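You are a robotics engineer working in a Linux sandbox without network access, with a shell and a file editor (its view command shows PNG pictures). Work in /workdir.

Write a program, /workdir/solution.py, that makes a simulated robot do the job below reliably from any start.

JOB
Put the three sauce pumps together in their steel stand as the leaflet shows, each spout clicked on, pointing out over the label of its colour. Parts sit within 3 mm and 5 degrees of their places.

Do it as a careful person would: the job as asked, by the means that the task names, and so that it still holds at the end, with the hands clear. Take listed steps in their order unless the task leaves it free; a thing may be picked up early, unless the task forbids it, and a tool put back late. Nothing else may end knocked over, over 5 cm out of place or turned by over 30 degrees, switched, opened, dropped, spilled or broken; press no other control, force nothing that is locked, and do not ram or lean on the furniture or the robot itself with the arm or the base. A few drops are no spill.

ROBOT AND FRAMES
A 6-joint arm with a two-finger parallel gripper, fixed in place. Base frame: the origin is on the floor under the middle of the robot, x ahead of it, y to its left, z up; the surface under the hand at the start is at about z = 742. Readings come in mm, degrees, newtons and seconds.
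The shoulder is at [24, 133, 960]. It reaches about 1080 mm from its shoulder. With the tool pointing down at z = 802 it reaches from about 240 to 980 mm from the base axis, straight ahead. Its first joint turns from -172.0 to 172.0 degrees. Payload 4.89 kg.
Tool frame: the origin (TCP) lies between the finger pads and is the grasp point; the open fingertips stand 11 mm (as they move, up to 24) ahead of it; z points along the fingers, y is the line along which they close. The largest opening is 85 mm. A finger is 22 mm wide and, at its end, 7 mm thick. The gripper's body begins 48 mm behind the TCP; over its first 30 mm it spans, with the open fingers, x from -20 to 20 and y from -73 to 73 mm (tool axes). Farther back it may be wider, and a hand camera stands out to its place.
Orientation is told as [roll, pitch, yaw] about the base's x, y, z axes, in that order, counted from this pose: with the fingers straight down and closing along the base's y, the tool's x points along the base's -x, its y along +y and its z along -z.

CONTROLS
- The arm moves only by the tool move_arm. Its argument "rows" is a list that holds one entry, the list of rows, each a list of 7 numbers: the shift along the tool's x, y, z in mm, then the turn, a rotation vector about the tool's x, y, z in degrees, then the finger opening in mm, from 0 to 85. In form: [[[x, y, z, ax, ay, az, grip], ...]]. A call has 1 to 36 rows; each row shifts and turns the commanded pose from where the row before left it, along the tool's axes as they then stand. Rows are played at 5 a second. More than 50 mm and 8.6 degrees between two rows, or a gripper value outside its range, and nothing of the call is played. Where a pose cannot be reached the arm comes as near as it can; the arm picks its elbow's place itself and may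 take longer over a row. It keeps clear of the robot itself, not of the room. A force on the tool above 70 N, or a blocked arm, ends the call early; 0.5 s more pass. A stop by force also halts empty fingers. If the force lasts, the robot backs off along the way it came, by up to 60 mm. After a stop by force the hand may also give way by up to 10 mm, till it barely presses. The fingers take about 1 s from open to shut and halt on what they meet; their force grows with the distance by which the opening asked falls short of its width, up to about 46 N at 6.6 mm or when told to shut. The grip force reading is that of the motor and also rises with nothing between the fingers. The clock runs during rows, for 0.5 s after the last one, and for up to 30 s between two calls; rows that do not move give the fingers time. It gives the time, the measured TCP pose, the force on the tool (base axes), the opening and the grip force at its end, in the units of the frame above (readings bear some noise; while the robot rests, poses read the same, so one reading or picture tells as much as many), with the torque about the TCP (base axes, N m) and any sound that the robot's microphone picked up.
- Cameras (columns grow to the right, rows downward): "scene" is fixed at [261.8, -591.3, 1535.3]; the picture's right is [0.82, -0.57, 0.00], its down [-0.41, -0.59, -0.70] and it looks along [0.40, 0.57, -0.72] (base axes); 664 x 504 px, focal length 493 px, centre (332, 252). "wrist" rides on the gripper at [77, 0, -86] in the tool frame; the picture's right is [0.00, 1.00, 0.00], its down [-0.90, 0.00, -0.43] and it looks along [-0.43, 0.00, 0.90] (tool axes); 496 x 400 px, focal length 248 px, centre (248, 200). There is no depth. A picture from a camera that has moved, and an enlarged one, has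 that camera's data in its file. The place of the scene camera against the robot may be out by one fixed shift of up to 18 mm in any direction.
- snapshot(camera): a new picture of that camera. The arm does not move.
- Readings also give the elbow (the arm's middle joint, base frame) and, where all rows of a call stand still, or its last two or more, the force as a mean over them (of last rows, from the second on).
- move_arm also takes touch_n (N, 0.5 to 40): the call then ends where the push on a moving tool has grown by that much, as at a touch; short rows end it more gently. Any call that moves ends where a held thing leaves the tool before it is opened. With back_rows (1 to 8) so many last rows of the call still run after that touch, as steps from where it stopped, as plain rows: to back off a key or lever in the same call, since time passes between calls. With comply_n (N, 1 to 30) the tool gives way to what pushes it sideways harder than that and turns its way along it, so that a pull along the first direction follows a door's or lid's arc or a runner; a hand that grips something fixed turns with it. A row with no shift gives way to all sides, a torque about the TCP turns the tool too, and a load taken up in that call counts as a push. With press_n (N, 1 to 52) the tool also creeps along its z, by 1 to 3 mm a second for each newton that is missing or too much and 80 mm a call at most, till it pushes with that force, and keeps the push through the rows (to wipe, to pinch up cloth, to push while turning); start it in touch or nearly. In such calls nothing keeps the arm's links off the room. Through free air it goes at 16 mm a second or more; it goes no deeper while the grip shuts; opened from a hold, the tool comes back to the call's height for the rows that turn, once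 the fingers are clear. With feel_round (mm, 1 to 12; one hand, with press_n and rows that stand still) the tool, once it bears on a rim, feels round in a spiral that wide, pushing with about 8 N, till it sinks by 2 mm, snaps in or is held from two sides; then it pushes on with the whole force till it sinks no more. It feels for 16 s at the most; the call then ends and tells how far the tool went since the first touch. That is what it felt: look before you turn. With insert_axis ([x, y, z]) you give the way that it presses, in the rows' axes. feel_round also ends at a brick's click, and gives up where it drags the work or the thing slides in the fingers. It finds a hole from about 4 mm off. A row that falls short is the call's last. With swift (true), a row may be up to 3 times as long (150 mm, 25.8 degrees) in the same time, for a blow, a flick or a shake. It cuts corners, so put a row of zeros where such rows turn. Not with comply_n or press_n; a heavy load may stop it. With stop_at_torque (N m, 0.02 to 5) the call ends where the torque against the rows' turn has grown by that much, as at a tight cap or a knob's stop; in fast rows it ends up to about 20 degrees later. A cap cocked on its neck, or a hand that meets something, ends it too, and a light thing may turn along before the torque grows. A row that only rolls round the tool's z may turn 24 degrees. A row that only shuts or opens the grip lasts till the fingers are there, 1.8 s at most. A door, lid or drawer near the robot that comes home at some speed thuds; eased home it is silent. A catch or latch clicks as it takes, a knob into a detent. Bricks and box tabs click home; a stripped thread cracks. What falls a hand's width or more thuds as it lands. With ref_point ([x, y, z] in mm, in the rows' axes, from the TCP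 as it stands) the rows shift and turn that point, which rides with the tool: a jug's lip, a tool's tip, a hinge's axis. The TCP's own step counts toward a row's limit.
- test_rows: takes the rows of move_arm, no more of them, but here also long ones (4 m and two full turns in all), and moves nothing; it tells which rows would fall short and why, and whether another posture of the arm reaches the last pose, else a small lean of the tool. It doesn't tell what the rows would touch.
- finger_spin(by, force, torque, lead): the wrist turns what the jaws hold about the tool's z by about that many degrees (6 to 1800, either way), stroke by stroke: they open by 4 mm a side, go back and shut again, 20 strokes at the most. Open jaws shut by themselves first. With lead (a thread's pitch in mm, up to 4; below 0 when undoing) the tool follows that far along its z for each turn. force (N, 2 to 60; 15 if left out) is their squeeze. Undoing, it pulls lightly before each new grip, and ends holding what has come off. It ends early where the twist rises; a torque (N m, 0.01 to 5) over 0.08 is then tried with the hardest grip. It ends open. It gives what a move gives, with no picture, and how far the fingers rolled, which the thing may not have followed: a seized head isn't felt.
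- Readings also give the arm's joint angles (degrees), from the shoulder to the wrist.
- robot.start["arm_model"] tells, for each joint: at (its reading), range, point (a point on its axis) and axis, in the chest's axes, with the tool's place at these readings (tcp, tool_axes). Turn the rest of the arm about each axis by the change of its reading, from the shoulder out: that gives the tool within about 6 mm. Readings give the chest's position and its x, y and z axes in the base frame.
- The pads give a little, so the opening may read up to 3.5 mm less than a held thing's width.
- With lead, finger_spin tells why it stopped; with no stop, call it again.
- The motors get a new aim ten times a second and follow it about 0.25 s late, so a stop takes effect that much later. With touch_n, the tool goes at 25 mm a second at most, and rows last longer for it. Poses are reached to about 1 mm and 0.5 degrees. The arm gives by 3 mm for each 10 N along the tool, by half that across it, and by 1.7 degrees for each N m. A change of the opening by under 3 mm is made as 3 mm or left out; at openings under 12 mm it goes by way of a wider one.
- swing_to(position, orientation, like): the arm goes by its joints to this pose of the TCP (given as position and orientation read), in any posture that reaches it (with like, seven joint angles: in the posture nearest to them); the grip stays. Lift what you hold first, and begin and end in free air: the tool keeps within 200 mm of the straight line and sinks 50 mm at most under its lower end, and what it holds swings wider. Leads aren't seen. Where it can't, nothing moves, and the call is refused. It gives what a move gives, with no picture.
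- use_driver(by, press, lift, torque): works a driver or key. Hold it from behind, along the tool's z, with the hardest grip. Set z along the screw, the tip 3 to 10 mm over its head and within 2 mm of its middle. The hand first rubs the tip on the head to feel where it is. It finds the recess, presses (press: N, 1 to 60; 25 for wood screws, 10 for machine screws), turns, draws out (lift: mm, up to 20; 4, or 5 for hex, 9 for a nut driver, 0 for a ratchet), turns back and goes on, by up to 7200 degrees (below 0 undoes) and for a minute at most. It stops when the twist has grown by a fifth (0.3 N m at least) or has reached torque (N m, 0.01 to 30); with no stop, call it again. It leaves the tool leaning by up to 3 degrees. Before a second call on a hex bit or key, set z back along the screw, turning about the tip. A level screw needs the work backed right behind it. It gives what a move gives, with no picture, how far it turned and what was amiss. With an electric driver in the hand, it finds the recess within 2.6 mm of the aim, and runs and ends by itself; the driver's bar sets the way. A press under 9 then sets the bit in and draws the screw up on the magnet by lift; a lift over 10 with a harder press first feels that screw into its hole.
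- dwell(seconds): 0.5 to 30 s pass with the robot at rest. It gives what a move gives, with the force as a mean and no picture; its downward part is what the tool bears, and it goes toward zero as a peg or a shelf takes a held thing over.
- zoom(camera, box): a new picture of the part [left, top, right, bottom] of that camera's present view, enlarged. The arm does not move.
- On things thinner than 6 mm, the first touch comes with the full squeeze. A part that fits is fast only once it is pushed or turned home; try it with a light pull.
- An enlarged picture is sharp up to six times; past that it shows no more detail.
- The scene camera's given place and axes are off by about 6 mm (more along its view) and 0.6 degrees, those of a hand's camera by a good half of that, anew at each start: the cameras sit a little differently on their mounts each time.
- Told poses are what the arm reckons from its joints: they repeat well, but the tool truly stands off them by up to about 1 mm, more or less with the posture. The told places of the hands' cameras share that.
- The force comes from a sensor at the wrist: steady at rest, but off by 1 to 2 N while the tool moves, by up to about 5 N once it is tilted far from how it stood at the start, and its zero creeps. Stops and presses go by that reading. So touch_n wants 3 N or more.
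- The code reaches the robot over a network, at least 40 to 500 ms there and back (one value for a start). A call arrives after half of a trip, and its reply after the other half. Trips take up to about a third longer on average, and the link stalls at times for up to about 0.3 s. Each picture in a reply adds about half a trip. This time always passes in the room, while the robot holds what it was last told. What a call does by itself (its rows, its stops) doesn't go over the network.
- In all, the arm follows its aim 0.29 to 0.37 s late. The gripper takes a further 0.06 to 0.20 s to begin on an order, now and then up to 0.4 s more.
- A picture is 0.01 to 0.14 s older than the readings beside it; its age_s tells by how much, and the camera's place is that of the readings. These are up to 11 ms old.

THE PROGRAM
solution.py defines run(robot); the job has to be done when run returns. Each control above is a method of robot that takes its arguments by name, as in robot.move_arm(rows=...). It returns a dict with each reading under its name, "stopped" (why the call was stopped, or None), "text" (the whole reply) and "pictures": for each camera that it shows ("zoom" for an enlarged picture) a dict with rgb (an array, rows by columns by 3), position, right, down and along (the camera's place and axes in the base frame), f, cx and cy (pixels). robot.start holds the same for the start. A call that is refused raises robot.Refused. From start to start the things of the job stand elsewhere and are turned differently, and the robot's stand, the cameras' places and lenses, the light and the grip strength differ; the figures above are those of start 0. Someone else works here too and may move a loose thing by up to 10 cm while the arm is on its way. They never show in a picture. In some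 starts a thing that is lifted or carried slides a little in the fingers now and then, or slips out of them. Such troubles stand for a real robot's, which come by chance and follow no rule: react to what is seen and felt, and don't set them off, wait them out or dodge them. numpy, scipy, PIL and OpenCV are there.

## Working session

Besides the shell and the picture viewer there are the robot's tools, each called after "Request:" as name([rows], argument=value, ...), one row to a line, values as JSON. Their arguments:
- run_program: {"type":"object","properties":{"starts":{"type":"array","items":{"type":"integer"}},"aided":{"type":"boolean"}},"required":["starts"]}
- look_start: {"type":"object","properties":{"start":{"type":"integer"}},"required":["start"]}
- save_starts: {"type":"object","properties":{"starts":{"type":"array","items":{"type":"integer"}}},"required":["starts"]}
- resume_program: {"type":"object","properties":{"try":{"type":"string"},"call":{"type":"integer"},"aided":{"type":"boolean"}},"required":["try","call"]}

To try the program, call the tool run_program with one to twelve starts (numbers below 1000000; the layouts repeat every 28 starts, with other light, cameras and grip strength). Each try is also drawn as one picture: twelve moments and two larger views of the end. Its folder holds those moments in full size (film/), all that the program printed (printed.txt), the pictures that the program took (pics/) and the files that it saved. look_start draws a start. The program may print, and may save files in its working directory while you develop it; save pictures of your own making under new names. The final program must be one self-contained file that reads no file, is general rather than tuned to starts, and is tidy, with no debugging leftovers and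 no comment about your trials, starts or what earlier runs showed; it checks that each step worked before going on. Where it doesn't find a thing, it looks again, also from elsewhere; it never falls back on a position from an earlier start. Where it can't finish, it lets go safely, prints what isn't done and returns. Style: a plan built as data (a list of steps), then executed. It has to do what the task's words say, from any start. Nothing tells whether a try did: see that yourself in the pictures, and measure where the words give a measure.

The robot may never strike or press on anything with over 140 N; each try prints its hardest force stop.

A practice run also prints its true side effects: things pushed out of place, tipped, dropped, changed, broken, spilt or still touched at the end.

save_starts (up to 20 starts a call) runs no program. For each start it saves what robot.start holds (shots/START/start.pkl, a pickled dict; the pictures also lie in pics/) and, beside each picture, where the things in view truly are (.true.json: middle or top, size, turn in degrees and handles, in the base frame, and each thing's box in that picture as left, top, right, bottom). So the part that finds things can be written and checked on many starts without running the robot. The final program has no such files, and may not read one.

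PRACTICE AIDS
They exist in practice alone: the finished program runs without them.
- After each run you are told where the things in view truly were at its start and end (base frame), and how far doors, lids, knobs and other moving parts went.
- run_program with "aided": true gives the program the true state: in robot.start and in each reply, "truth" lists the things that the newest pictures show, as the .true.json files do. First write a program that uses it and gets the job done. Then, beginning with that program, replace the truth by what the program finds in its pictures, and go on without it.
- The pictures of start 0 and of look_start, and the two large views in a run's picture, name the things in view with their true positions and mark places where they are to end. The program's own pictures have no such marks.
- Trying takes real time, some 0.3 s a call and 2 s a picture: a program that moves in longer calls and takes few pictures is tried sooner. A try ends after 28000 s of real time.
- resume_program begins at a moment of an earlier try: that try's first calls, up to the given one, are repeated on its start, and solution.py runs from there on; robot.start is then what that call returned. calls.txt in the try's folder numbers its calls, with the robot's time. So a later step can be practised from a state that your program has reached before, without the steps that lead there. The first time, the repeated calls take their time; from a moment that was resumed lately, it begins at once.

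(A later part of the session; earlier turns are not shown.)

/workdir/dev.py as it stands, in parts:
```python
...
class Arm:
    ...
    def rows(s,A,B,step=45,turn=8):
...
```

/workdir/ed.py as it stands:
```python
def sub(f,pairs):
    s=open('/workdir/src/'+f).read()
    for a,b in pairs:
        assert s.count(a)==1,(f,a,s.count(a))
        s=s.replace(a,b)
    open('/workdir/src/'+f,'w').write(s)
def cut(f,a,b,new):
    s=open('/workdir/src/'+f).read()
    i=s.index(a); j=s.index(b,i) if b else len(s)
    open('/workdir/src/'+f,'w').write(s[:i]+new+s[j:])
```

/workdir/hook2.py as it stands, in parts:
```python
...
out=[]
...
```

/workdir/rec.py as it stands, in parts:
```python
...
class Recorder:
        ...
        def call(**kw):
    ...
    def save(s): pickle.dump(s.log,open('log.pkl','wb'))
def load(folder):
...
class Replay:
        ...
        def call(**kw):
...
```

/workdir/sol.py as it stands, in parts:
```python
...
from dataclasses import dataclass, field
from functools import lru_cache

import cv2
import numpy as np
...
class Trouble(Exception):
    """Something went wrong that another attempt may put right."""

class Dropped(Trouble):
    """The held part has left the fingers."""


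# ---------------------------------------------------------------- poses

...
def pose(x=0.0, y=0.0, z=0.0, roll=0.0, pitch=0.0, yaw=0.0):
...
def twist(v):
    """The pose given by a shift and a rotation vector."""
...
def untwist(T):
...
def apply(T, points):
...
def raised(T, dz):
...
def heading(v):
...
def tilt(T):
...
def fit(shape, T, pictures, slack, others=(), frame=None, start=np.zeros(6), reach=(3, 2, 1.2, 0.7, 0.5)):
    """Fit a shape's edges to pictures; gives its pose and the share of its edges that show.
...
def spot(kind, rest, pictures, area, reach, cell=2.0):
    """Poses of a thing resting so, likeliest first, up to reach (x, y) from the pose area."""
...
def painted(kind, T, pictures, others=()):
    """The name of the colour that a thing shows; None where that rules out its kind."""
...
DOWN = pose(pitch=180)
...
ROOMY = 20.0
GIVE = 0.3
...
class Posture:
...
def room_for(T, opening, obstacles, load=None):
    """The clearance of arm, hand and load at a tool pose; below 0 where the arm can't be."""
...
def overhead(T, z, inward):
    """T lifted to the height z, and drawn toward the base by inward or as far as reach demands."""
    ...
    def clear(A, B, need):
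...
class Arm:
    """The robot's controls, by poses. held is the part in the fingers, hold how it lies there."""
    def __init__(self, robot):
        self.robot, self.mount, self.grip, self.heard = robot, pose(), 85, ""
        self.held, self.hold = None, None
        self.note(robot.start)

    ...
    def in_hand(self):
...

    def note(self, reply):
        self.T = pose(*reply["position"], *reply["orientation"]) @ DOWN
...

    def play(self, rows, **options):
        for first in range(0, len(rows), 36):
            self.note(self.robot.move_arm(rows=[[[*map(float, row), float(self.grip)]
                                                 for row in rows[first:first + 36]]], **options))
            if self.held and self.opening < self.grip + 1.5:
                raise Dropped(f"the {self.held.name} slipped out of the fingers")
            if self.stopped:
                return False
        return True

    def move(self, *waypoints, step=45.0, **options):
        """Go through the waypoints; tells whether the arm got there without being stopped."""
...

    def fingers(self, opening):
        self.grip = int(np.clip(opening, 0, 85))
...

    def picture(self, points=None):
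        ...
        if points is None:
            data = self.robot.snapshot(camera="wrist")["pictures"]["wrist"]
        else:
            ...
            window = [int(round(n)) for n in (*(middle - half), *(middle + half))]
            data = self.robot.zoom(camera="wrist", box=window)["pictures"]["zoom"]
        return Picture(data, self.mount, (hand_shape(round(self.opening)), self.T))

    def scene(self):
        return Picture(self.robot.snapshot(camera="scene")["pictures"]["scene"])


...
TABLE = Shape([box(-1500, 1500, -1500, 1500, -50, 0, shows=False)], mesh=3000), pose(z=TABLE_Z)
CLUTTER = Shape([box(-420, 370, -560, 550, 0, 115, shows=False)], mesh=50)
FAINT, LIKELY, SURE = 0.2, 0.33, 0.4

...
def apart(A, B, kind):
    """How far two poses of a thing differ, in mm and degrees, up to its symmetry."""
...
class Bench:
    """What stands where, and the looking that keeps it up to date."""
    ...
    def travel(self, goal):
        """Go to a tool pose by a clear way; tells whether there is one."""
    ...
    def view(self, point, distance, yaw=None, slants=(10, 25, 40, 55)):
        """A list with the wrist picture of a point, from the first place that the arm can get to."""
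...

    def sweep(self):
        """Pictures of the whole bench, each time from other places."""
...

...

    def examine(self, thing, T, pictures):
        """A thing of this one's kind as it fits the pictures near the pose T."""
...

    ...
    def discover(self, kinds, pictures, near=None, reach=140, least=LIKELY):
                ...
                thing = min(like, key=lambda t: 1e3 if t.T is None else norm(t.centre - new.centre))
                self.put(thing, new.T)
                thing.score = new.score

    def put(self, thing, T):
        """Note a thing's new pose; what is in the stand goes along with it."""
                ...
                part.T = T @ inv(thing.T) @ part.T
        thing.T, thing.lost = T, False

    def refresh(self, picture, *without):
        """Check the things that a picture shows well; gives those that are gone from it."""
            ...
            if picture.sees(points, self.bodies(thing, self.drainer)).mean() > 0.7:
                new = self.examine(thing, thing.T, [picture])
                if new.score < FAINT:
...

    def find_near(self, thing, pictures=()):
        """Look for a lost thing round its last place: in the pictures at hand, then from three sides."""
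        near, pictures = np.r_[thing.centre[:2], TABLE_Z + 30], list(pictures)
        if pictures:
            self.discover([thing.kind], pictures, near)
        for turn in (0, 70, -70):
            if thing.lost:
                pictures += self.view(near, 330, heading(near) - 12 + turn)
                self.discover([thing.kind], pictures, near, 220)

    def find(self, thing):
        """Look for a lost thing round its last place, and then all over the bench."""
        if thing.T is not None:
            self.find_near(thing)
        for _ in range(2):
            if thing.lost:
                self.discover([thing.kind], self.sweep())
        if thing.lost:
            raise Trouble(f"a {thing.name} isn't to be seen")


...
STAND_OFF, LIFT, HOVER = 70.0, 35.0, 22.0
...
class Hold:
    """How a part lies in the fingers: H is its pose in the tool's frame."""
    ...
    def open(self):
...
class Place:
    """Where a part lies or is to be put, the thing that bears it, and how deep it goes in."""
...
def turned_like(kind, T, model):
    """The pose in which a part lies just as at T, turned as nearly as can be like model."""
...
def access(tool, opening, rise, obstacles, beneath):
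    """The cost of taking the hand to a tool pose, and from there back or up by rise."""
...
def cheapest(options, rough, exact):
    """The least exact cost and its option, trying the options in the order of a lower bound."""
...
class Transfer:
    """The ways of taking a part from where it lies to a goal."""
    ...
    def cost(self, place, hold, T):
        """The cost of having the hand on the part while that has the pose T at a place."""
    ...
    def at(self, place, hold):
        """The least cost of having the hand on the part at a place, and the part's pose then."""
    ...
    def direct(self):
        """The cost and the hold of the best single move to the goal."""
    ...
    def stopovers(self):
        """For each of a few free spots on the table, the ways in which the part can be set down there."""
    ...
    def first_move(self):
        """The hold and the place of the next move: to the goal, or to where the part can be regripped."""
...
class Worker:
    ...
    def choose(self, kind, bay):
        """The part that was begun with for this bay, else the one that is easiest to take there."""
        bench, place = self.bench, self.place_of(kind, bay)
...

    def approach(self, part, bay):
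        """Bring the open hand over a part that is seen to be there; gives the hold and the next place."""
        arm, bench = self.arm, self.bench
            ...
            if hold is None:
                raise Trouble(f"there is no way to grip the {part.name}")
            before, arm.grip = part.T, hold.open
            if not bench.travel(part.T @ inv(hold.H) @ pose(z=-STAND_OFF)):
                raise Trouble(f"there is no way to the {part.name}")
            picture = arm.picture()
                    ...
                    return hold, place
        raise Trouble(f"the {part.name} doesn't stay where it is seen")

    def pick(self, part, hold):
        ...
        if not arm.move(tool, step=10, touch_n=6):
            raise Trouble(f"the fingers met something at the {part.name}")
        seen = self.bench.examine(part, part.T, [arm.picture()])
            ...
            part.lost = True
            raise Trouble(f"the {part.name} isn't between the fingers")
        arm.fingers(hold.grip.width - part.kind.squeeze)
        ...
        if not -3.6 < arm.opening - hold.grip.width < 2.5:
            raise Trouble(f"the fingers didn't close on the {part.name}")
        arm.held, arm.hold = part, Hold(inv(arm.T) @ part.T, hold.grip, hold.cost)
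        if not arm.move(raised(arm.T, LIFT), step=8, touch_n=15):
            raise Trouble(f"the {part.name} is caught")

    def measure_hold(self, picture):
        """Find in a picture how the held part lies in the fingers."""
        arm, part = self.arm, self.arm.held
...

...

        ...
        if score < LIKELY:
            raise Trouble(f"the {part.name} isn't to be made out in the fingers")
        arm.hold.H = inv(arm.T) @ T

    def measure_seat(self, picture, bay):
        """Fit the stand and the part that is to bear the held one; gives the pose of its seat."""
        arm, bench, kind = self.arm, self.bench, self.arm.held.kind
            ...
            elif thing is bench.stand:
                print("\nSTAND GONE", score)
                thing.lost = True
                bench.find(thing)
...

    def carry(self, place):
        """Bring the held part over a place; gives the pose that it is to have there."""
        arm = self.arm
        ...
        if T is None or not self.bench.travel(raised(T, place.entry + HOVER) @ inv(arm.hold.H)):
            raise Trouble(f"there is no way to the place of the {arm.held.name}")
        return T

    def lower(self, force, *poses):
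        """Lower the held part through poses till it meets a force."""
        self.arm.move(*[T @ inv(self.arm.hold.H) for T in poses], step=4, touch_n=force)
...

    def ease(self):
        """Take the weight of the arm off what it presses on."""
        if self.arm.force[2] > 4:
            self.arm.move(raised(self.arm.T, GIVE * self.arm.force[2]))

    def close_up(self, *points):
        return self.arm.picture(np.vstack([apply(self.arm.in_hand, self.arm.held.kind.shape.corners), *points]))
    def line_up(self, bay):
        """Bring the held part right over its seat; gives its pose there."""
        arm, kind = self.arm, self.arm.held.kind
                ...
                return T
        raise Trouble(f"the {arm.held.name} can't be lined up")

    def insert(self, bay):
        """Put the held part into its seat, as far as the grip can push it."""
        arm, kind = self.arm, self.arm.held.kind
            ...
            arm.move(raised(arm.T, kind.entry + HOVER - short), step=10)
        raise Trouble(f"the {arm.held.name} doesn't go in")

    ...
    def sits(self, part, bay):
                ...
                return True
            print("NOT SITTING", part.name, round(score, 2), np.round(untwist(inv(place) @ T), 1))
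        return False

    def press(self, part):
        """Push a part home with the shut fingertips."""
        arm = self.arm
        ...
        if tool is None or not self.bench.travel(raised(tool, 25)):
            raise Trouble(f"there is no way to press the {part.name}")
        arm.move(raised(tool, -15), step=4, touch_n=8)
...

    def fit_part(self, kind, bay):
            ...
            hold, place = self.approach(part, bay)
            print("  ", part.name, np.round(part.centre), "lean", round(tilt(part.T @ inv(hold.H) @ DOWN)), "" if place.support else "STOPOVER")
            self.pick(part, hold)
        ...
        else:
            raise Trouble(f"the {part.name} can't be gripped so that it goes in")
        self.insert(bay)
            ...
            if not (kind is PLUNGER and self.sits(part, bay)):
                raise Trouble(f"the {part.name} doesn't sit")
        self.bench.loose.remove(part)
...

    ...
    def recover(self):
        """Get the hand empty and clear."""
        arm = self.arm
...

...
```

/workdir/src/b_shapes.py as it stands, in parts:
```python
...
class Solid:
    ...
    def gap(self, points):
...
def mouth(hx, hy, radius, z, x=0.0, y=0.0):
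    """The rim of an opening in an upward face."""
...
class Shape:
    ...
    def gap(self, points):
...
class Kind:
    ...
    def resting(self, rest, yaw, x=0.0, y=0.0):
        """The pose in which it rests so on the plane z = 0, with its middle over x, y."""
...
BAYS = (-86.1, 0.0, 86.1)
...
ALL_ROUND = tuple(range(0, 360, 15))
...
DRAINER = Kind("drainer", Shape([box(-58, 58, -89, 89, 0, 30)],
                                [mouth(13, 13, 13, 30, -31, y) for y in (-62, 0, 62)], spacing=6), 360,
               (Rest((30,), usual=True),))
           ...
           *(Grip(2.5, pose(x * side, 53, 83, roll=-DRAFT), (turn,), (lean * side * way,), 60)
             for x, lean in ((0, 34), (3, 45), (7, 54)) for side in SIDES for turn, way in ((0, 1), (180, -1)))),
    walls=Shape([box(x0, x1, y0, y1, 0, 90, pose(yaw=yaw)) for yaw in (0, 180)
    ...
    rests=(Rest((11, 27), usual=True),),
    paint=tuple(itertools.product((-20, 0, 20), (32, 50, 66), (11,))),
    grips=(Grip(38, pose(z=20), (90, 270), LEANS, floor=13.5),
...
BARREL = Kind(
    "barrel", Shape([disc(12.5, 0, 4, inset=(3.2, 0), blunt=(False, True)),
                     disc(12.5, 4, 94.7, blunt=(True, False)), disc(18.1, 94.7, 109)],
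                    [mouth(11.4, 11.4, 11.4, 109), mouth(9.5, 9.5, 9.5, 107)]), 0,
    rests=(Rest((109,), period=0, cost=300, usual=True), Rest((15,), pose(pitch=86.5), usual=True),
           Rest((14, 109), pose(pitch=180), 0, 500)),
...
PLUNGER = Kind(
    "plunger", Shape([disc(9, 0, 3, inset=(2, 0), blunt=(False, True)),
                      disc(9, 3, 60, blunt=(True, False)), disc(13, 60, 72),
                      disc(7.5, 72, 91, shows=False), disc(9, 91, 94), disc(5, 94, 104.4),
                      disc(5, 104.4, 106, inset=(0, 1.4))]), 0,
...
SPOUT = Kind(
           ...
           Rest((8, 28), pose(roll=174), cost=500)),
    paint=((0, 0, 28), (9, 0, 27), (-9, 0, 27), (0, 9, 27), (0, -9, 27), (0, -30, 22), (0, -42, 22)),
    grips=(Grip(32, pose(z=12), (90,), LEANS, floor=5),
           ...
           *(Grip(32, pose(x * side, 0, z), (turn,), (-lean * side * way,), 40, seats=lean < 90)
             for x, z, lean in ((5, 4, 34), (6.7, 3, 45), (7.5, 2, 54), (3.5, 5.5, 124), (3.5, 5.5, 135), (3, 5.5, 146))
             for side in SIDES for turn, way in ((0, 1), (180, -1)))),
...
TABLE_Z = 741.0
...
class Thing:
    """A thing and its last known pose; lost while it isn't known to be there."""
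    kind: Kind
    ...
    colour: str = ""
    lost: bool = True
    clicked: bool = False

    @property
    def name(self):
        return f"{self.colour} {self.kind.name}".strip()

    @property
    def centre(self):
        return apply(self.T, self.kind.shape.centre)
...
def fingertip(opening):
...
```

```bash
cd /workdir && cat > tmp/e1.py <<'E'
import sys; sys.path.insert(0,'/workdir')
from ed import *
sub('a_head.py',[('''class Dropped(Trouble):
    """The held part has left the fingers."""


''','')])
sub('b_shapes.py',[
 ('(-20, 0, 20), (32, 50, 66), (11,))','(-20, 0, 20), (32, 50, 66), (9,))'),
 ('paint=((0, 0, 28), (9, 0, 27), (-9, 0, 27), (0, 9, 27), (0, -9, 27), (0, -30, 22), (0, -42, 22)),',
  'paint=((0, 0, 22), (8, 0, 20), (-8, 0, 20), (0, 8, 20), (0, -8, 20), (0, -30, 20), (0, -42, 20)),'),
 ('((0, 34), (3, 45), (7, 54)) for side','((0, 34), (3, 45)) for side'),
 ('((5, 4, 34), (6.7, 3, 45),','((6.7, 3, 45),'),
 ('''    """A thing and its last known pose; lost while it isn't known to be there."""''',
  '''    """A thing and its last known pose.

    It is lost while it isn't known to be there, and askew where it doesn't rest flat on anything.
    """'''),
 ('''    lost: bool = True
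''','''    lost: bool = True
    askew: bool = False
'''),
])
sub('d_arm.py',[
 ('''        self.held, self.hold = None, None
''','''        self.held, self.hold, self.tare = None, None, 0.0
'''),
 ('''    def note(self, reply):''','''    @property
    def push(self):
        """How hard the hand presses down."""
        return self.force[2] - self.tare

    def note(self, reply):'''),
 ('''            self.note(self.robot.move_arm(rows=[[[*map(float, row), float(self.grip)]
                                                 for row in rows[first:first + 36]]], **options))
            if self.held and self.opening < self.grip + 1.5:
                raise Dropped(f"the {self.held.name} slipped out of the fingers")
            if self.stopped:
                return False
        return True
''','''            before = self.T
            self.note(self.robot.move_arm(rows=[[[*map(float, row), float(self.grip)]
                                                 for row in rows[first:first + 36]]], **options))
            if self.held:
                self.check_hold(before)
            if self.stopped:
                return False
        return True

    def check_hold(self, before):
        """Where the held part has gone, note it as lost under the last stretch of the way."""
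        shut = self.hold.grip.width > 6 and self.opening < self.grip + 1.5
        if shut or "left the tool" in (self.stopped or ""):
            back = (before - self.T)[:2, 3]
            x, y = self.in_hand[:2, 3] + back * min(0.5, 100 / (norm(back) + 1))
            part, self.held = self.held, None
            part.T, part.lost = raised(part.kind.resting(part.kind.rests[0], 0, x, y), TABLE_Z), True
            raise Trouble(f"the {part.name} slipped out of the fingers")
'''),
])
cut('e_bench.py','    def examine(self','    def put(self','''    def examine(self, thing, T, pictures, askew=False):
        """A thing of this one's kind as it fits the pictures near the pose T."""
        others = self.bodies(thing, *[t for t in self.things if t.lost or t.kind is DRAINER])
        frame = pose(*apply(T, thing.kind.shape.centre * [1, 1, askew]))
        slack = [4, 4, 6, 8, 8, 8] if askew else [4, 4, 0.15, 0.5, 0.5, 6]
        T, score = fit(thing.kind.shape, T, pictures, slack, others, frame,
                       reach=(4, 3, 2, 1.2, 0.8) if self.labels else (6, 4, 3))
        return Thing(thing.kind, T, score, painted(thing.kind, T, pictures, others), askew=askew)

    def vacant(self, kind, T):
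        """Whether such a thing can be there, on this bench and in no other thing's place."""
        centre = apply(T, kind.shape.centre)
        there = apply(inv(self.mat), centre)[:2]
        bodies = self.fixed[:2] + [t.body for t in self.things if not t.lost]
        return ((there > BENCH_LOW) & (there < BENCH_HIGH)).all() and all(
            shape.gap(apply(inv(at), [centre]))[0] > 4 for shape, at in bodies)

    def area(self, near, reach):
        """The middle and the half sizes of the table round a point, or of the whole bench."""
        if near is None:
            return self.mat @ pose(*(BENCH_LOW + BENCH_HIGH) / 2), (BENCH_HIGH - BENCH_LOW) / 2
        return pose(*near[:2], TABLE_Z), (reach, reach)

    def guesses(self, kind, rests, pictures, area, reach, count=6):
        """Likely poses of a thing in the drainer, or resting in one of these ways on an area."""
        if kind in DRAINED and not self.drainer.lost:
            holes = [self.drainer.T @ pose(DRAINED[kind], y, 4) for y in (-62, 0, 62)]
            yield from (T for T in holes if self.vacant(kind, T))
        for rest in rests:
            spots = spot(kind, rest, pictures, area, reach, 2.0 + 2 * (kind.shape.radius > 100))
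            yield from itertools.islice((T for T in itertools.islice(spots, 150) if self.vacant(kind, T)
                                         and painted(kind, T, pictures) is not None), count)

    def discover(self, kinds, pictures, near=None, least=LIKELY):
        """Look in pictures for lost things of these kinds that rest as usual, near a point or anywhere."""
        lost = [t for t in self.things if t.lost and t.kind in kinds]
        found = [self.examine(thing, T, pictures) for kind, thing in {t.kind: t for t in lost}.items()
                 for T in self.guesses(kind, [r for r in kind.rests if r.usual], pictures, *self.area(near, 140))]
        for new in sorted(found, key=lambda t: -t.score):
            like = [t for t in lost if t.lost and t.kind is new.kind and t.colour == new.colour]
            if like and new.score > least and self.vacant(new.kind, new.T):
                thing = min(like, key=lambda t: 1e3 if t.T is None else norm(t.centre - new.centre))
                self.put(thing, new.T)
                thing.score = new.score

    def sightings(self, thing, pictures, near, reach):
        """Fits of a thing that may lie anyhow, also on top of others; the best first."""
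        kind, (area, reach), found = thing.kind, self.area(near, reach), []
        for height in PERCHES:
            found += [self.examine(thing, T, pictures, askew=height > 0)
                      for T in self.guesses(kind, kind.rests, pictures, raised(area, height), reach, 2 + 2 * (not height))]
        for new in sorted(found, key=lambda t: -t.score)[:3]:
            frame = pose(*new.centre)
            found += [self.examine(thing, frame @ twist([0, 0, 8, *lean, 0]) @ inv(frame) @ new.T, pictures, askew=True)
                      for lean in itertools.product((-18, 0, 18), repeat=2)]
        return sorted((t for t in found if t.colour == thing.colour and self.vacant(kind, t.T)),
                      key=lambda t: 0.06 * t.askew - t.score)

    def search(self, thing, pictures, near=None):
        """Look in pictures for a lost thing that may lie anyhow; the likeliest places are checked from close by."""
        checked = []
        for guess in self.sightings(thing, pictures, near, 220):
            if len(checked) < 3 and guess.score > FAINT and all(norm(guess.centre - c) > 50 for c in checked):
                checked.append(guess.centre)
                close = self.views(guess.centre, 130 + 1.5 * thing.kind.shape.radius)
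                for new in self.sightings(thing, close, guess.centre, 40)[:1] if close else ():
                    print("SEARCH", thing.name, np.round(guess.centre), round(guess.score, 2), np.round(new.centre), round(tilt(new.T)), round(new.score, 2), new.askew)
                    if new.score > CERTAIN:
                        self.put(thing, new.T)
                        thing.askew = new.askew
                        return

''')
cut('e_bench.py','    def find_near(self',None,'''    def find_near(self, thing, pictures=()):
        """Look for a lost thing round its last place: in the pictures at hand, then from three sides."""
        near = np.r_[thing.centre[:2], TABLE_Z + 30]
        if pictures:
            self.discover([thing.kind], pictures, near, SURE)
        if thing.lost:
            pictures = self.views(near, 340)
            if pictures:
                self.search(thing, pictures, near)

    def find(self, thing):
        """Look for a lost thing round its last place, and then all over the bench."""
        if thing.T is not None:
            self.find_near(thing)
        for _ in range(2):
            if thing.lost:
                self.search(thing, self.sweep())
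        if thing.lost:
            raise Trouble(f"a {thing.name} isn't to be seen")
''')
sub('e_bench.py',[
 ('FAINT, LIKELY, SURE = 0.2, 0.33, 0.4','''FAINT, LIKELY, SURE, CERTAIN = 0.2, 0.33, 0.4, 0.5
PERCHES = (0, 14, 30, 50, 100)
DRAINED = {BARREL: -31, PLUNGER: 31}'''),
 ('''    def sweep(self):''','''    def views(self, point, distance):
        """Pictures of a point from three sides."""
        return [picture for turn in (0, 70, -70)
                for picture in self.view(point, distance, heading(point) - 12 + turn, (25, 10, 40, 55))]

    def sweep(self):'''),
 ('''                new = self.examine(thing, thing.T, [picture])''','''                new = self.examine(thing, thing.T, [picture], thing.askew)'''),
 ('''        thing.T, thing.lost = T, False''','''        thing.T, thing.lost = T, False'''),
 ('''                self.put(thing, new.T)
                thing.score = new.score''','''                self.put(thing, new.T)
                thing.score, thing.askew = new.score, False'''),
])
E
python tmp/e1.py && cat > src/g_work.py <<'E'


# ---------------------------------------------------------------- handling parts

JIGGLES = ((0, -1, 8), (1, 0, -8), (0, 1, 15), (-1, 0, -15), (0, -1.5, 22), (0, 1.5, -22))


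class Worker:
    """Takes parts to their places, and sees that they sit there."""

    def __init__(self, robot):
        self.arm = Arm(robot)
        self.bench = Bench(self.arm)
        self.chosen = {}

    def place_of(self, kind, bay):
        T = self.bench.stand.T @ pose(BAYS[bay])
        for below in STACK[:STACK.index(kind) + 1]:
            T = T @ below.seat
        return Place(T, [self.bench.stand, *self.bench.stacks[bay]][STACK.index(kind)], kind.entry)

    def transfer(self, part, bay):
        return Transfer(self.bench, part, self.place_of(part.kind, bay))

    def choose(self, kind, bay):
        """The part that was begun with for this bay, else the one that is easiest to take there."""
        bench = self.bench
        if (kind, bay) not in self.chosen:
            parts = [t for t in bench.loose if t.kind is kind and t.colour in ("", bench.labels[bay])]
            self.chosen[kind, bay] = min(parts, key=lambda t: (t.lost, t.lost or self.transfer(t, bay).direct()[0]))
        if self.chosen[kind, bay].lost:
            bench.find(self.chosen[kind, bay])
        return self.chosen[kind, bay]

    def approach(self, part, bay):
        """Bring the open hand over a part that is seen to be there; gives the hold and the next place."""
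        arm, bench = self.arm, self.bench
        for attempt in range(5):
            transfer = self.transfer(part, bay)
            hold, place = transfer.first_move()
            if hold is None:
                raise Trouble(f"there is no way to grip the {part.name}")
            part.T = before = transfer.at(transfer.here, hold)[1]
            arm.grip = hold.open
            if not bench.travel(part.T @ inv(hold.H) @ pose(z=-STAND_OFF)):
                raise Trouble(f"there is no way to the {part.name}")
            picture = arm.picture()
            gone = bench.refresh(picture, part)
            new = bench.examine(part, part.T, [picture], part.askew)
            print("   look", part.name, round(new.score, 2), np.round(untwist(inv(part.T) @ new.T), 1))
            if new.score > LIKELY:
                part.T = turned_like(part.kind, new.T, before)
            else:
                print("MOVED", part.name, round(new.score, 2))
                part.lost = True
                gone.append(part)
            for thing in gone:
                bench.find_near(thing, [] if attempt else [picture])
            if part.lost:
                bench.find(part)
            if not gone and max(apart(before, part.T, part.kind)) < 6:
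                if transfer.cost(transfer.here, hold, part.T) < np.inf:
                    return hold, place
        raise Trouble(f"the {part.name} doesn't stay where it is seen")

    def grip(self, part, hold):
        """Put the fingers round a part, see that it is still there, and close them."""
        arm = self.arm
        tool = part.T @ inv(hold.H)
        arm.move(tool @ pose(z=-STAND_OFF + 5))
        if not arm.move(tool, step=10, touch_n=6):
            part.lost = True
            raise Trouble(f"the fingers met something at the {part.name}")
        seen = self.bench.examine(part, part.T, [arm.picture()], part.askew)
        print("   round", round(seen.score, 2), np.round(untwist(inv(part.T) @ seen.T), 1), end="")
        if seen.score < FAINT or max(apart(part.T, seen.T, part.kind)) > 5:
            part.lost = True
            raise Trouble(f"the {part.name} isn't between the fingers")
        arm.tare = arm.force[2]
        arm.fingers(hold.grip.width - part.kind.squeeze)
        print("   grip", arm.opening, np.round(untwist(inv(tool) @ arm.T), 1), arm.force)
        if not -3.6 < arm.opening - hold.grip.width < 2.5:
            part.lost = True
            raise Trouble(f"the fingers didn't close on the {part.name}")
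        arm.held, arm.hold = part, Hold(inv(arm.T) @ part.T, hold.grip, hold.cost)

    def release(self):
        arm = self.arm
        arm.held.T, arm.held.askew, arm.held = arm.in_hand, False, None
        arm.fingers(arm.hold.open)
        arm.move(arm.T @ pose(z=-STAND_OFF), step=15)

    def close_up(self, *points):
        return self.arm.picture(np.vstack([apply(self.arm.in_hand, self.arm.held.kind.shape.corners), *points]))

    def measure_hold(self, picture):
        """Find in a picture how the held part lies in the fingers."""
        arm, part = self.arm, self.arm.held
        pads = arm.T @ pose(z=fingertip(arm.opening) - arm.hold.grip.depth)

        def attempt(slide, swing):
            return fit(part.kind.shape, arm.in_hand, [picture], [3, 1, 3, 1, 5, 2], self.bench.bodies(), pads,
                       start=[0, 0, slide, 0, swing, 0])

        T, score = attempt(0, 0)
        if score < 0.6:
            T, score = max([(T, score)] + [attempt(slide, swing) for slide in (0, 5, 10)
                                           for swing in (-16, -8, -4, 0, 4, 8, 16)], key=lambda f: f[1])
        change = untwist(inv(pads) @ T @ inv(arm.in_hand) @ pads)
        print("SLID " + part.name if abs(change).max() > 2.8 else "   hand", round(score, 2), np.round(change, 1))
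        if score < LIKELY:
            raise Trouble(f"the {part.name} isn't to be made out in the fingers")
        arm.hold.H = inv(arm.T) @ T

    def measure_seat(self, picture, bay):
        """Fit the stand and the part that is to bear the held one; gives the pose of its seat."""
        arm, bench, kind = self.arm, self.bench, self.arm.held.kind
        support = self.place_of(kind, bay).support
        for thing in dict.fromkeys([bench.stand, support]):
            others = [(kind.shape, arm.in_hand), *bench.bodies(thing)]
            T, score = fit(thing.kind.shape, thing.T, [picture], [2, 2, 0.02, 0.01, 0.01, 0.3], others,
                           reach=(2.5, 1.8, 1.2, 0.7, 0.5))
            print("   support", thing.name, round(score, 2), np.round(untwist(inv(thing.T) @ T), 1)[[0, 1, 5]], end=";")
            if score > LIKELY:
                bench.put(thing, T)
            elif thing is bench.stand:
                print("\nSTAND GONE", score)
                thing.lost = True
                bench.find(thing)
                break
        T = self.place_of(kind, bay).T
        if support is not bench.stand:
            T[:2, 3] = (support.T @ kind.seat)[:2, 3]
        return turned_like(kind, T, arm.in_hand)

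    def move_part(self, *poses, **options):
        return self.arm.move(*[T @ inv(self.arm.hold.H) for T in poses], **options)

    def carry(self, place):
        """Bring the held part over a place; gives the pose that it is to have there."""
        arm = self.arm
        _, T = Transfer(self.bench, arm.held, place).at(place, arm.hold)
        if T is None or not self.bench.travel(raised(T, place.entry + HOVER) @ inv(arm.hold.H)):
            raise Trouble(f"there is no way to the place of the {arm.held.name}")
        arm.tare = arm.force[2]
        return T

    def lower(self, force, *poses):
        """Lower the held part through poses till it meets a force."""
        self.move_part(*poses, step=4, touch_n=force)
        self.arm.ease()

    def set_down(self, place):
        T = self.carry(place)
        self.measure_hold(self.close_up())
        self.move_part(raised(T, HOVER))
        self.lower(5, raised(T, -6))
        self.release()

    def line_up(self, bay):
        """Bring the held part right over its seat; gives its pose there."""
        arm, kind = self.arm, self.arm.held.kind
        T = self.carry(self.place_of(kind, bay))
        for _ in range(4):
            picture = self.close_up(apply(T, mouth(45, 45, 0, kind.entry)))
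            self.measure_hold(picture)
            T = self.measure_seat(picture, bay)
            hover = raised(T, kind.entry + HOVER)
            off = max(apart(hover, arm.in_hand, kind))
            print(" off", round(off, 1))
            if off > 10:
                T = self.carry(self.place_of(kind, bay))
                continue
            self.move_part(hover)
            if off < 3:
                return T
        raise Trouble(f"the {arm.held.name} can't be lined up")

    def insert(self, bay):
        """Put the held part into its seat, as far as the grip can push it."""
        arm, kind = self.arm, self.arm.held.kind
        for _ in range(3):
            T = self.line_up(bay)
            self.lower(8, raised(T, -5))
            short = (arm.in_hand - T)[2, 3]
            print("   lower", round(short, 1), arm.force, np.round((arm.in_hand - T)[:2, 3], 1))
            if kind.push and short < kind.entry - 3:
                self.lower(30, raised(T, -9))
                print("   push", round((arm.in_hand - T)[2, 3], 1), arm.force, arm.heard)
                return
            for x, y, spin in JIGGLES:
                if short < 2.5 or short > kind.entry - 4:
                    break
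                aside = T @ pose(x, y, yaw=spin * (kind.period == 0))
                self.move_part(raised(aside, short + 2.5))
                self.lower(8, raised(aside, short - 6), raised(T @ pose(yaw=spin * (kind.period == 0)), -5))
                short = (arm.in_hand - T)[2, 3]
                print("JIGGLE", kind.name, round(short, 1))
            if short < 2.5:
                return
            print("SHORT", kind.name, round(short, 1))
            arm.move(raised(arm.T, kind.entry + HOVER - short), step=10)
        raise Trouble(f"the {arm.held.name} doesn't go in")

    def centre(self, bay):
        """Shift and turn the held part within its seat's play till it is right at its place."""
        arm, kind = self.arm, self.arm.held.kind
        for _ in range(4):
            now = arm.in_hand
            place = turned_like(kind, self.place_of(kind, bay).T, now)
            shift, spin = (place - now)[:2, 3], heading((inv(now) @ place)[:, 0])
            print("   centre", np.round(shift, 1), round(spin, 1), np.round(arm.force, 1), end="")
            if norm(shift) < 0.5 and abs(spin) < 1 and arm.push < 3:
                break
            self.move_part(pose(*shift, GIVE * max(arm.push - 1, 0)) @ now @ pose(yaw=spin))
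        print()

    def put_in(self, part, bay):
        """Take a part to its seat, regripping it on the way if need be."""
        for _ in range(5):
            hold, place = self.approach(part, bay)
            print("  ", part.name, np.round(part.centre), "lean", round(tilt(part.T @ inv(hold.H) @ DOWN)))
            self.grip(part, hold)
            if not self.arm.move(raised(self.arm.T, LIFT), step=8, touch_n=15):
                raise Trouble(f"the {part.name} is caught")
            if place.support:
                self.arm.heard = ""
                self.insert(bay)
                part.clicked = "snap" in self.arm.heard
                self.centre(bay)
                return self.release()
            print("STOPOVER", part.name, round(tilt(part.T)), round(tilt(place.T)), hold.grip.width)
            self.set_down(place)
        raise Trouble(f"the {part.name} can't be gripped so that it goes in")

    def true_up(self, part, bay):
        """Grip a seated part again and centre it."""
        self.grip(part, self.approach(part, bay)[0])
        self.measure_hold(self.close_up())
        self.centre(bay)
        self.release()

    def press(self, part, bay):
        """Push a part home with the shut fingertips."""
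        arm = self.arm
        top = apply(part.T, [0, 0, part.kind.shape.high[2]])
        home = apply(self.place_of(part.kind, bay).T, [0, 0, part.kind.shape.high[2]])
        tools = [pose(*top, yaw=yaw) @ DOWN @ pose(z=-fingertip(0)) for yaw in ALL_ROUND]
        _, tool = cheapest(tools, strain, lambda T: access(raised(T, home[2] - top[2]), 0, LIFT,
                                                           self.bench.bodies(part), [TABLE]))
        arm.fingers(0)
        if tool is None or not self.bench.travel(raised(tool, 25)):
            raise Trouble(f"there is no way to press the {part.name}")
        arm.heard, arm.tare = "", arm.force[2]
        arm.move(raised(tool, home[2] - top[2] - 15), step=4, touch_n=8)
        print("   touch", np.round(untwist(inv(tool) @ arm.T), 1), arm.force, arm.heard)
        arm.play([np.zeros(6)] * 8, press_n=part.kind.push)
        print("   press", np.round(untwist(inv(tool) @ arm.T), 1)[:3], arm.force, arm.heard)
        arm.ease()
        arm.move(raised(tool, home[2] - top[2] + 60), step=15)
        part.T, part.clicked = raised(part.T, home[2] - top[2]), part.clicked or "snap" in arm.heard

    def remedy(self, part, bay, leeway):
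        """Look how a part sits; gives what has to be done about it, or None where it sits well."""
        kind, place = part.kind, self.place_of(part.kind, bay).T
        if norm((part.T - place)[:2, 3]) > 10:
            return self.put_in
        pictures, part.T = [], turned_like(kind, part.T, place)
        if norm(self.arm.T[:3, 3] - apply(place, [0, 0, kind.shape.high[2]])) < 110:
            pictures.append(self.arm.picture(apply(place, kind.shape.corners)))
        for closely in (False, True)[not pictures:]:
            if closely:
                pictures += self.bench.view(part.centre, 200, slants=(45, 30))
            starts = [part.T] + [raised(place, z) for z in np.arange(0, kind.entry + 5, 5) if closely]
            T, score = max((fit(kind.shape, T, pictures, [2, 2, 3, 1, 1, 2], self.bench.bodies(part))
                            for T in starts), key=lambda f: f[1])
            T = turned_like(kind, T, place)
            x, y, z = apply(inv(place) @ T, kind.shape.centre) - kind.shape.centre
            seated = score > LIKELY and z < 2.5 and tilt(inv(place) @ T) < 2.5
            centred = np.hypot(x, y) < leeway and apart(place, T, kind)[1] < 1.6 * leeway
            print("   sits" if seated and centred or not closely else "NOT SITTING", part.name, round(score, 2), np.round([x, y, z], 1), np.round(untwist(inv(place) @ T)[3:], 1))
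            if seated and (centred or kind is SPOUT and not part.clicked):
                break
        if score <= LIKELY:
            part.lost = True
            raise Trouble(f"the {part.name} isn't to be seen in its place")
        part.T, part.askew = (T @ pose(z=-z), False) if seated else (T, True)
        if not seated:
            return self.press if kind.push and z < kind.entry - 3 else self.put_in
        if kind is SPOUT and not part.clicked:
            return self.press
        return None if centred else self.true_up

    def fit_part(self, kind, bay):
        """Put a part of this kind in its place in a bay, and go on till it is seen to sit well."""
        part, leeway = self.choose(kind, bay), 1.8
        for _ in range(6):
            remedy = self.remedy(part, bay, leeway)
            if remedy is None:
                if part in self.bench.loose:
                    self.bench.loose.remove(part)
                    self.bench.stacks[bay].append(part)
                return
            remedy(part, bay)
            leeway = min(leeway + 0.5 * (remedy == self.true_up), 2.8)
        raise Trouble(f"the {part.name} doesn't sit")

    def put_aside(self):
        """Set the held part down on a free spot, or else on whatever is under it."""
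        arm = self.arm
        arm.held.T = arm.in_hand
        transfer = Transfer(self.bench, arm.held, Place(arm.in_hand))
        for places in transfer.stopovers():
            _, place = cheapest(places, lambda p: p.cost, lambda p: p.cost + transfer.at(p, arm.hold)[0])
            if place and self.bench.travel(raised(transfer.at(place, arm.hold)[1], 2 * HOVER) @ inv(arm.hold.H)):
                break
        self.lower(5, raised(arm.in_hand, TABLE_Z - 20 - apply(arm.in_hand, arm.held.kind.shape.corners)[:, 2].min()))
        part = arm.held
        self.release()
        part.lost = True

    def recover(self):
        """Get the hand empty and clear."""
        arm = self.arm
        for _ in range(3):
            try:
                if arm.held:
                    self.put_aside()
                elif room_for(arm.T, round(arm.opening), [TABLE, *self.bench.bodies()]) < ROOMY - 1:
                    if arm.opening > arm.grip + 1.5:
                        arm.fingers(arm.opening + 12)
                    arm.move(arm.T @ pose(z=-STAND_OFF), step=15)
                return
            except Trouble as trouble:
                print("TROUBLE in recovery", trouble)

    def hands_clear(self):
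        above = raised(self.arm.T, max(0, TABLE_Z + 330 - self.arm.T[2, 3]))
        self.bench.travel(overhead(above, above[2, 3], 60))
E
cat > src/h_plan.py <<'E'


# ---------------------------------------------------------------- the plan

ATTEMPTS = 4


@dataclass
class Step:
    """What is to be done, and the action that does it and checks it."""
    what: str
    action: callable
    arguments: tuple = ()


def make_plan(worker):
    bench, bays = worker.bench, range(len(BAYS))
    return [Step("find the bench", bench.find_room),
            Step("find the stand and read its labels", bench.find_stand),
            Step("find the parts", bench.find_parts),
            *(Step(f"fit the {kind.name} of pump {bay + 1}", worker.fit_part, (kind, bay))
              for kind in STACK for bay in bays),
            *(Step(f"look over pump {bay + 1}", worker.fit_part, (SPOUT, bay)) for bay in bays)]


def carry_out(step, worker, refusal):
    """Try a step a few times, each time from an empty hand; tells whether it got done."""
    for _ in range(ATTEMPTS):
        try:
            step.action(*step.arguments)
            return True
        except (Trouble, refusal) as trouble:
            print(f"Trouble ({step.what}): {trouble}.")
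            worker.recover()
    return False


def run(robot):
    worker = Worker(robot)
    plan = make_plan(worker)
    while plan and carry_out(plan[0], worker, robot.Refused):
        plan.pop(0)
    worker.hands_clear()
    print("Not done: " + "; ".join(step.what for step in plan) + "." if plan else "All three pumps are together.")
E
python - <<'E'
import sys; sys.path.insert(0,'/workdir')
from ed import *
sub('d_arm.py',[('''    def fingers(self, opening):''','''    def ease(self):
        """Take the weight of the arm off what it presses on."""
        if self.push > 4:
            self.move(raised(self.T, GIVE * self.push))

    def fingers(self, opening):''')])
E
sh build.sh && python -c "import sol" && python -m pyflakes sol.py 2>&1 | head
```

```text
python3.13: No module named pyflakes
```

```bash
cd /workdir && cat > src/h_plan.py <<'E'


# ---------------------------------------------------------------- the plan

@dataclass
class Step:
    """What is to be done, and the action that does it and checks it.

    Stages are taken in their order; the order within a stage is free.
    """
    stage: str
    what: str
    action: Callable
    arguments: tuple = ()


def make_plan(worker):
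    bench, bays = worker.bench, range(len(BAYS))
    return [Step("room", "find the bench", bench.find_room),
            Step("stand", "find the stand and read its labels", bench.find_stand),
            Step("parts", "find the parts", bench.find_parts),
            *(Step(kind.name, f"fit the {kind.name} of pump {bay + 1}", worker.fit_part, (kind, bay))
              for kind in STACK for bay in bays),
            *(Step("check", f"look over pump {bay + 1}", worker.fit_part, (SPOUT, bay)) for bay in bays)]


def carry_out(step, worker):
    """Try a step a few times, each time from an empty hand; tells whether it got done."""
    for _ in range(3):
        try:
            step.action(*step.arguments)
            return True
        except Trouble as trouble:
            print(f"Trouble ({step.what}): {trouble}.")
            worker.recover()
    return False


def execute(plan, worker):
    """Work through a plan, coming back once to what failed in a stage; gives the steps left undone."""
    left = list(plan)
    for _, stage in itertools.groupby(plan, key=lambda step: step.stage):
        steps = list(stage)
        for step in steps * 2:
            if step in left and carry_out(step, worker):
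                left.remove(step)
        if any(step in left for step in steps):
            break
    return left


def run(robot):
    worker = Worker(robot)
    left = execute(make_plan(worker), worker)
    left += execute([Step("end", "take the hand away", worker.withdraw)], worker)
    print("Not done: " + "; ".join(step.what for step in left) + "." if left else "All three pumps are together.")
E
python - <<'E'
import sys; sys.path.insert(0,'/workdir')
from ed import *
sub('a_head.py',[('from functools import lru_cache\n','from functools import lru_cache\nfrom typing import Callable\n')])
sub('d_arm.py',[('''    def note(self, reply):''','''    def call(self, control, **arguments):
        try:
            return getattr(self.robot, control)(**arguments)
        except self.robot.Refused as refusal:
            raise Trouble(f"{control} was refused: {refusal}") from refusal

    def note(self, reply):'''),
('''            self.note(self.robot.move_arm(rows=[[[*map(float, row), float(self.grip)]
                                                 for row in rows[first:first + 36]]], **options))''',
'''            batch = [[*map(float, row), float(self.grip)] for row in rows[first:first + 36]]
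            self.note(self.call("move_arm", rows=[batch], **options))'''),
('self.robot.snapshot(camera="wrist")','self.call("snapshot", camera="wrist")'),
('self.robot.zoom(camera="wrist", box=window)','self.call("zoom", camera="wrist", box=window)'),
('self.robot.snapshot(camera="scene")','self.call("snapshot", camera="scene")'),
])
sub('g_work.py',[('''        self.measure_hold(self.close_up())
        self.centre(bay)
        self.release()
''','''        try:
            self.measure_hold(self.close_up())
            self.centre(bay)
        finally:
            if self.arm.held:
                self.release()
'''),
('''            parts = [t for t in bench.loose if t.kind is kind and t.colour in ("", bench.labels[bay])]
''','''            parts = [t for t in bench.loose if t.kind is kind and t.colour in ("", bench.labels[bay])
                     and t not in self.chosen.values()]
'''),
('''                print("TROUBLE in recovery", trouble)

    def hands_clear(self):
        above = raised(self.arm.T, max(0, TABLE_Z + 330 - self.arm.T[2, 3]))
        self.bench.travel(overhead(above, above[2, 3], 60))
''','''                print(f"Trouble (free the hand): {trouble}.")

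    def withdraw(self):
        """Take the hand up and away from the work."""
        if not any(self.bench.travel(overhead(self.arm.T, TABLE_Z + z, inward))
                   for z in (340, 300, 400) for inward in (60, 0)):
            raise Trouble("there is no way up")
''')])
E
sh build.sh; cat > wrap.py <<'E'
import sys; sys.path.insert(0,'/workdir')
import sol, io, contextlib, traceback, json, os
import numpy as np
from rec import Recorder
import judge, inject
def run(robot):
    rec=robot=Recorder(robot); out=io.StringIO()
    robot=inject.wrap(robot)
    try:
        with contextlib.redirect_stdout(out): sol.run(robot)
    except Exception: out.write('CRASH '+traceback.format_exc()[-700:])
    finally:
        rec.save(); open('out.txt','w').write(out.getvalue())
        print('\n'.join(l[:160] for l in out.getvalue().split('\n') if not l.startswith('  ') and not l.startswith('['))[-900:])
E
cat > inject.py <<'E'
def wrap(robot): return robot
E
echo > judge.py; cp wrap.py solution.py; cat t10.py hook2.py | head -60; python - <<'E'
import pickle
log=pickle.load(open('/workdir/runs/018_start15/log.pkl','rb'))
t=[r['truth'] for n,k,r in log if r.get('truth')][-1]
print(type(t)); print(t[:4] if isinstance(t,list) else t)
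E
```

```text
from tune import *
D=sum([pickle.load(open(f,'rb')) for f in ('tmp/s0.pkl','tmp/s1.pkl')],[])
rows={}
for d in D:
    k=K[d['kind']]; p=Picture(d['pic']['data'],pose(),(hand_shape(d['pic']['opening']),d['pic']['handT'])); o=[(K[n].shape,t) for n,t in d['others']]
    st=[t for t in d['truth'] if 'stand' in t['name']]
    mid={'lid':[0,COLLAR_OFFSET,13],'spout':[0,-22.6,14]}.get(d['kind'],k.shape.centre)
    nom=apply(d['place'],mid)
    tr=[t for t in d['truth'] if d['kind'] in t['name'].split()[-1] and norm(np.array(t['centre'])-nom)<10]
    if not st or not tr: continue
    # nominal relative to true stand centre, using the estimated yaw
    true=(np.array(tr[0]['centre'])-st[0]['centre']-(nom-d['stand'][:3,3]))[:2]
    T1,s1=fit(k.shape,d['T0'],[p],[2,2,3,1,1,2],o)
    T0=pose(*(T1-d['place'])[:2,3])@d['place']
    T2,s2=fit(k.shape,T0,[p],[2,2,.02,.05,.05,2],o)
    S,ss=fit(STAND.shape,d['stand'],[p],[2,2,.02,.01,.01,.3],[x for x in o if x[0] is not STAND.shape]+[(k.shape,T2)],reach=(2.5,1.8,1.2,.7,.5))
    e1=(apply(T1,mid)-nom); e2=(apply(T2,mid)-nom)[:2]; e3=e2-(apply(S@inv(d['stand']),nom)-nom)[:2]
    rows.setdefault(d['kind'],[]).append(np.r_[true,e1[:2]-true,e2-true,e3-true,e1[2],s1,s2,ss])
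    if d['kind'] in('barrel','spout'): print(d['run'][-2:],d['kind'],d['bay'],'true',true.round(1),'free',e1.round(1),'zfix',e2.round(1),'rel',e3.round(1),np.round([s1,s2,ss],2))
for k,v in rows.items():
    v=np.array(v); print(k,len(v),'rms true,free,zfix,rel',[np.sqrt((v[:,i:i+2]**2).sum(1).mean()).round(2) for i in (0,2,4,6)],'z',v[:,8].mean().round(1),v[:,8].std().round(1),v[:,9:].mean(0))
import sys,sol,pickle,io,contextlib
from rec import *
import numpy as np
out=[]
o=sol.Worker.sits
def pack(p,op): return dict(data=dict(rgb=p.rgb.astype('uint8'),position=p.T[:3,3],right=p.T[:3,0],down=p.T[:3,1],along=p.T[:3,2],f=p.f,cx=p.middle[0]+.5,cy=p.middle[1]+.5),handT=p.hand[1],opening=op)
names={id(k.shape):k.name for k in (sol.STAND,sol.DRAINER,*sol.STACK)}
op=sol.Arm.picture; last=[]
def picture(s,*a):
    p=op(s,*a); last.append((pack(p,round(s.opening)),R.log[R.i][2].get('truth'))); return p
sol.Arm.picture=picture
def sits(s,part,bay):
    n=len(last); T0=part.T.copy(); r=o(s,part,bay)
    out.append(dict(run=RUN,kind=part.kind.name,bay=bay,stand=s.bench.stand.T.copy(),place=s.place_of(part.kind,bay).T,T0=T0,pic=last[n][0],truth=last[n][1],others=[(names[id(a)],t) for a,t in s.bench.bodies(part) if id(a) in names]))
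    return r
sol.Worker.sits=sits
for RUN in sys.argv[2:]:
    R=Replay(RUN)
    with contextlib.redirect_stdout(io.StringIO()):
        try: sol.run(R)
        except End as e: pass
    print(RUN,len(out))
pickle.dump(out,open(sys.argv[1],'wb'))
<class 'list'>
[{'name': 'sauce pump stand', 'centre': [623.0, -97.0, 766.0], 'size': [270.0, 132.0, 50.0], 'yaw': -95.0, 'tilt': 0, 'foot_top_z': [741.0, 791.0]}, {'name': 'sauce pot', 'centre': [622.0, -98.0, 794.0], 'size': [58.0, 110.0, 90.0], 'yaw': -95.0, 'tilt': 0, 'foot_top_z': [749.0, 839.0]}, {'name': 'pump lid', 'centre': [623.0, -99.0, 846.0], 'size': [58.0, 110.0, 27.0], 'yaw': -95.0, 'tilt': 0, 'foot_top_z': [832.0, 859.0]}, {'name': 'pump barrel', 'centre': [602.0, -97.0, 819.0], 'size': [36.0, 36.0, 109.0], 'yaw': -141.0, 'tilt': 0, 'foot_top_z': [764.0, 873.0]}]
```

```bash
cd /workdir && cat > judge.py <<'E'
import sys,pickle,numpy as np
Z={'pot':28,'lid':80,'barrel':53,'plunger':100.7,'spout':156}
def judge(log):
    stand=None; last={}
    for n,k,r in log:
        T=r.get('truth') or []
        for t in T:
            if 'stand' in t['name']: stand=t
        if not stand: continue
        a=np.radians(stand['yaw']); R=np.array([[np.cos(a),np.sin(a)],[-np.sin(a),np.cos(a)]])
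        for t in T:
            kind=t['name'].split()[-1]
            if kind not in Z: continue
            d=np.array(t['centre'])-stand['centre']; x,y=R@d[:2]
            bay=int(round(x/86.1))
            if abs(bay)>1 or abs(y)>60 or abs(d[2]-Z[kind])>8: continue
            y0={'pot':0,'lid':0,'barrel':-22.2,'plunger':-22.2,'spout':-44.8}[kind]
            last[kind,bay]=(x-86.1*bay,y-y0,d[2]-Z[kind],(t['yaw']-stand['yaw']+90)%180-90 if kind in('pot','lid','spout') else 0,t['tilt'])
    return last
def brief(log):
    last=judge(log); o=[]
    for k in Z:
        v=np.array([last[k,b] for b in(-1,0,1) if (k,b) in last])
        if len(v): o.append(f"{k[:3]} "+'/'.join('%.1f'%np.hypot(*r[:2]) for r in v)+f" z{abs(v[:,2]).max():.0f} a{abs(v[:,3:]).max():.0f}")
    return '; '.join(o)
if __name__=='__main__':
    for f in sys.argv[1:]:
        log=pickle.load(open(f+'/log.pkl','rb')); print(f[5:],'t%.0f'%log[-1][2].get('time_s',0),brief(log))
E
```

```text
(no output)
```

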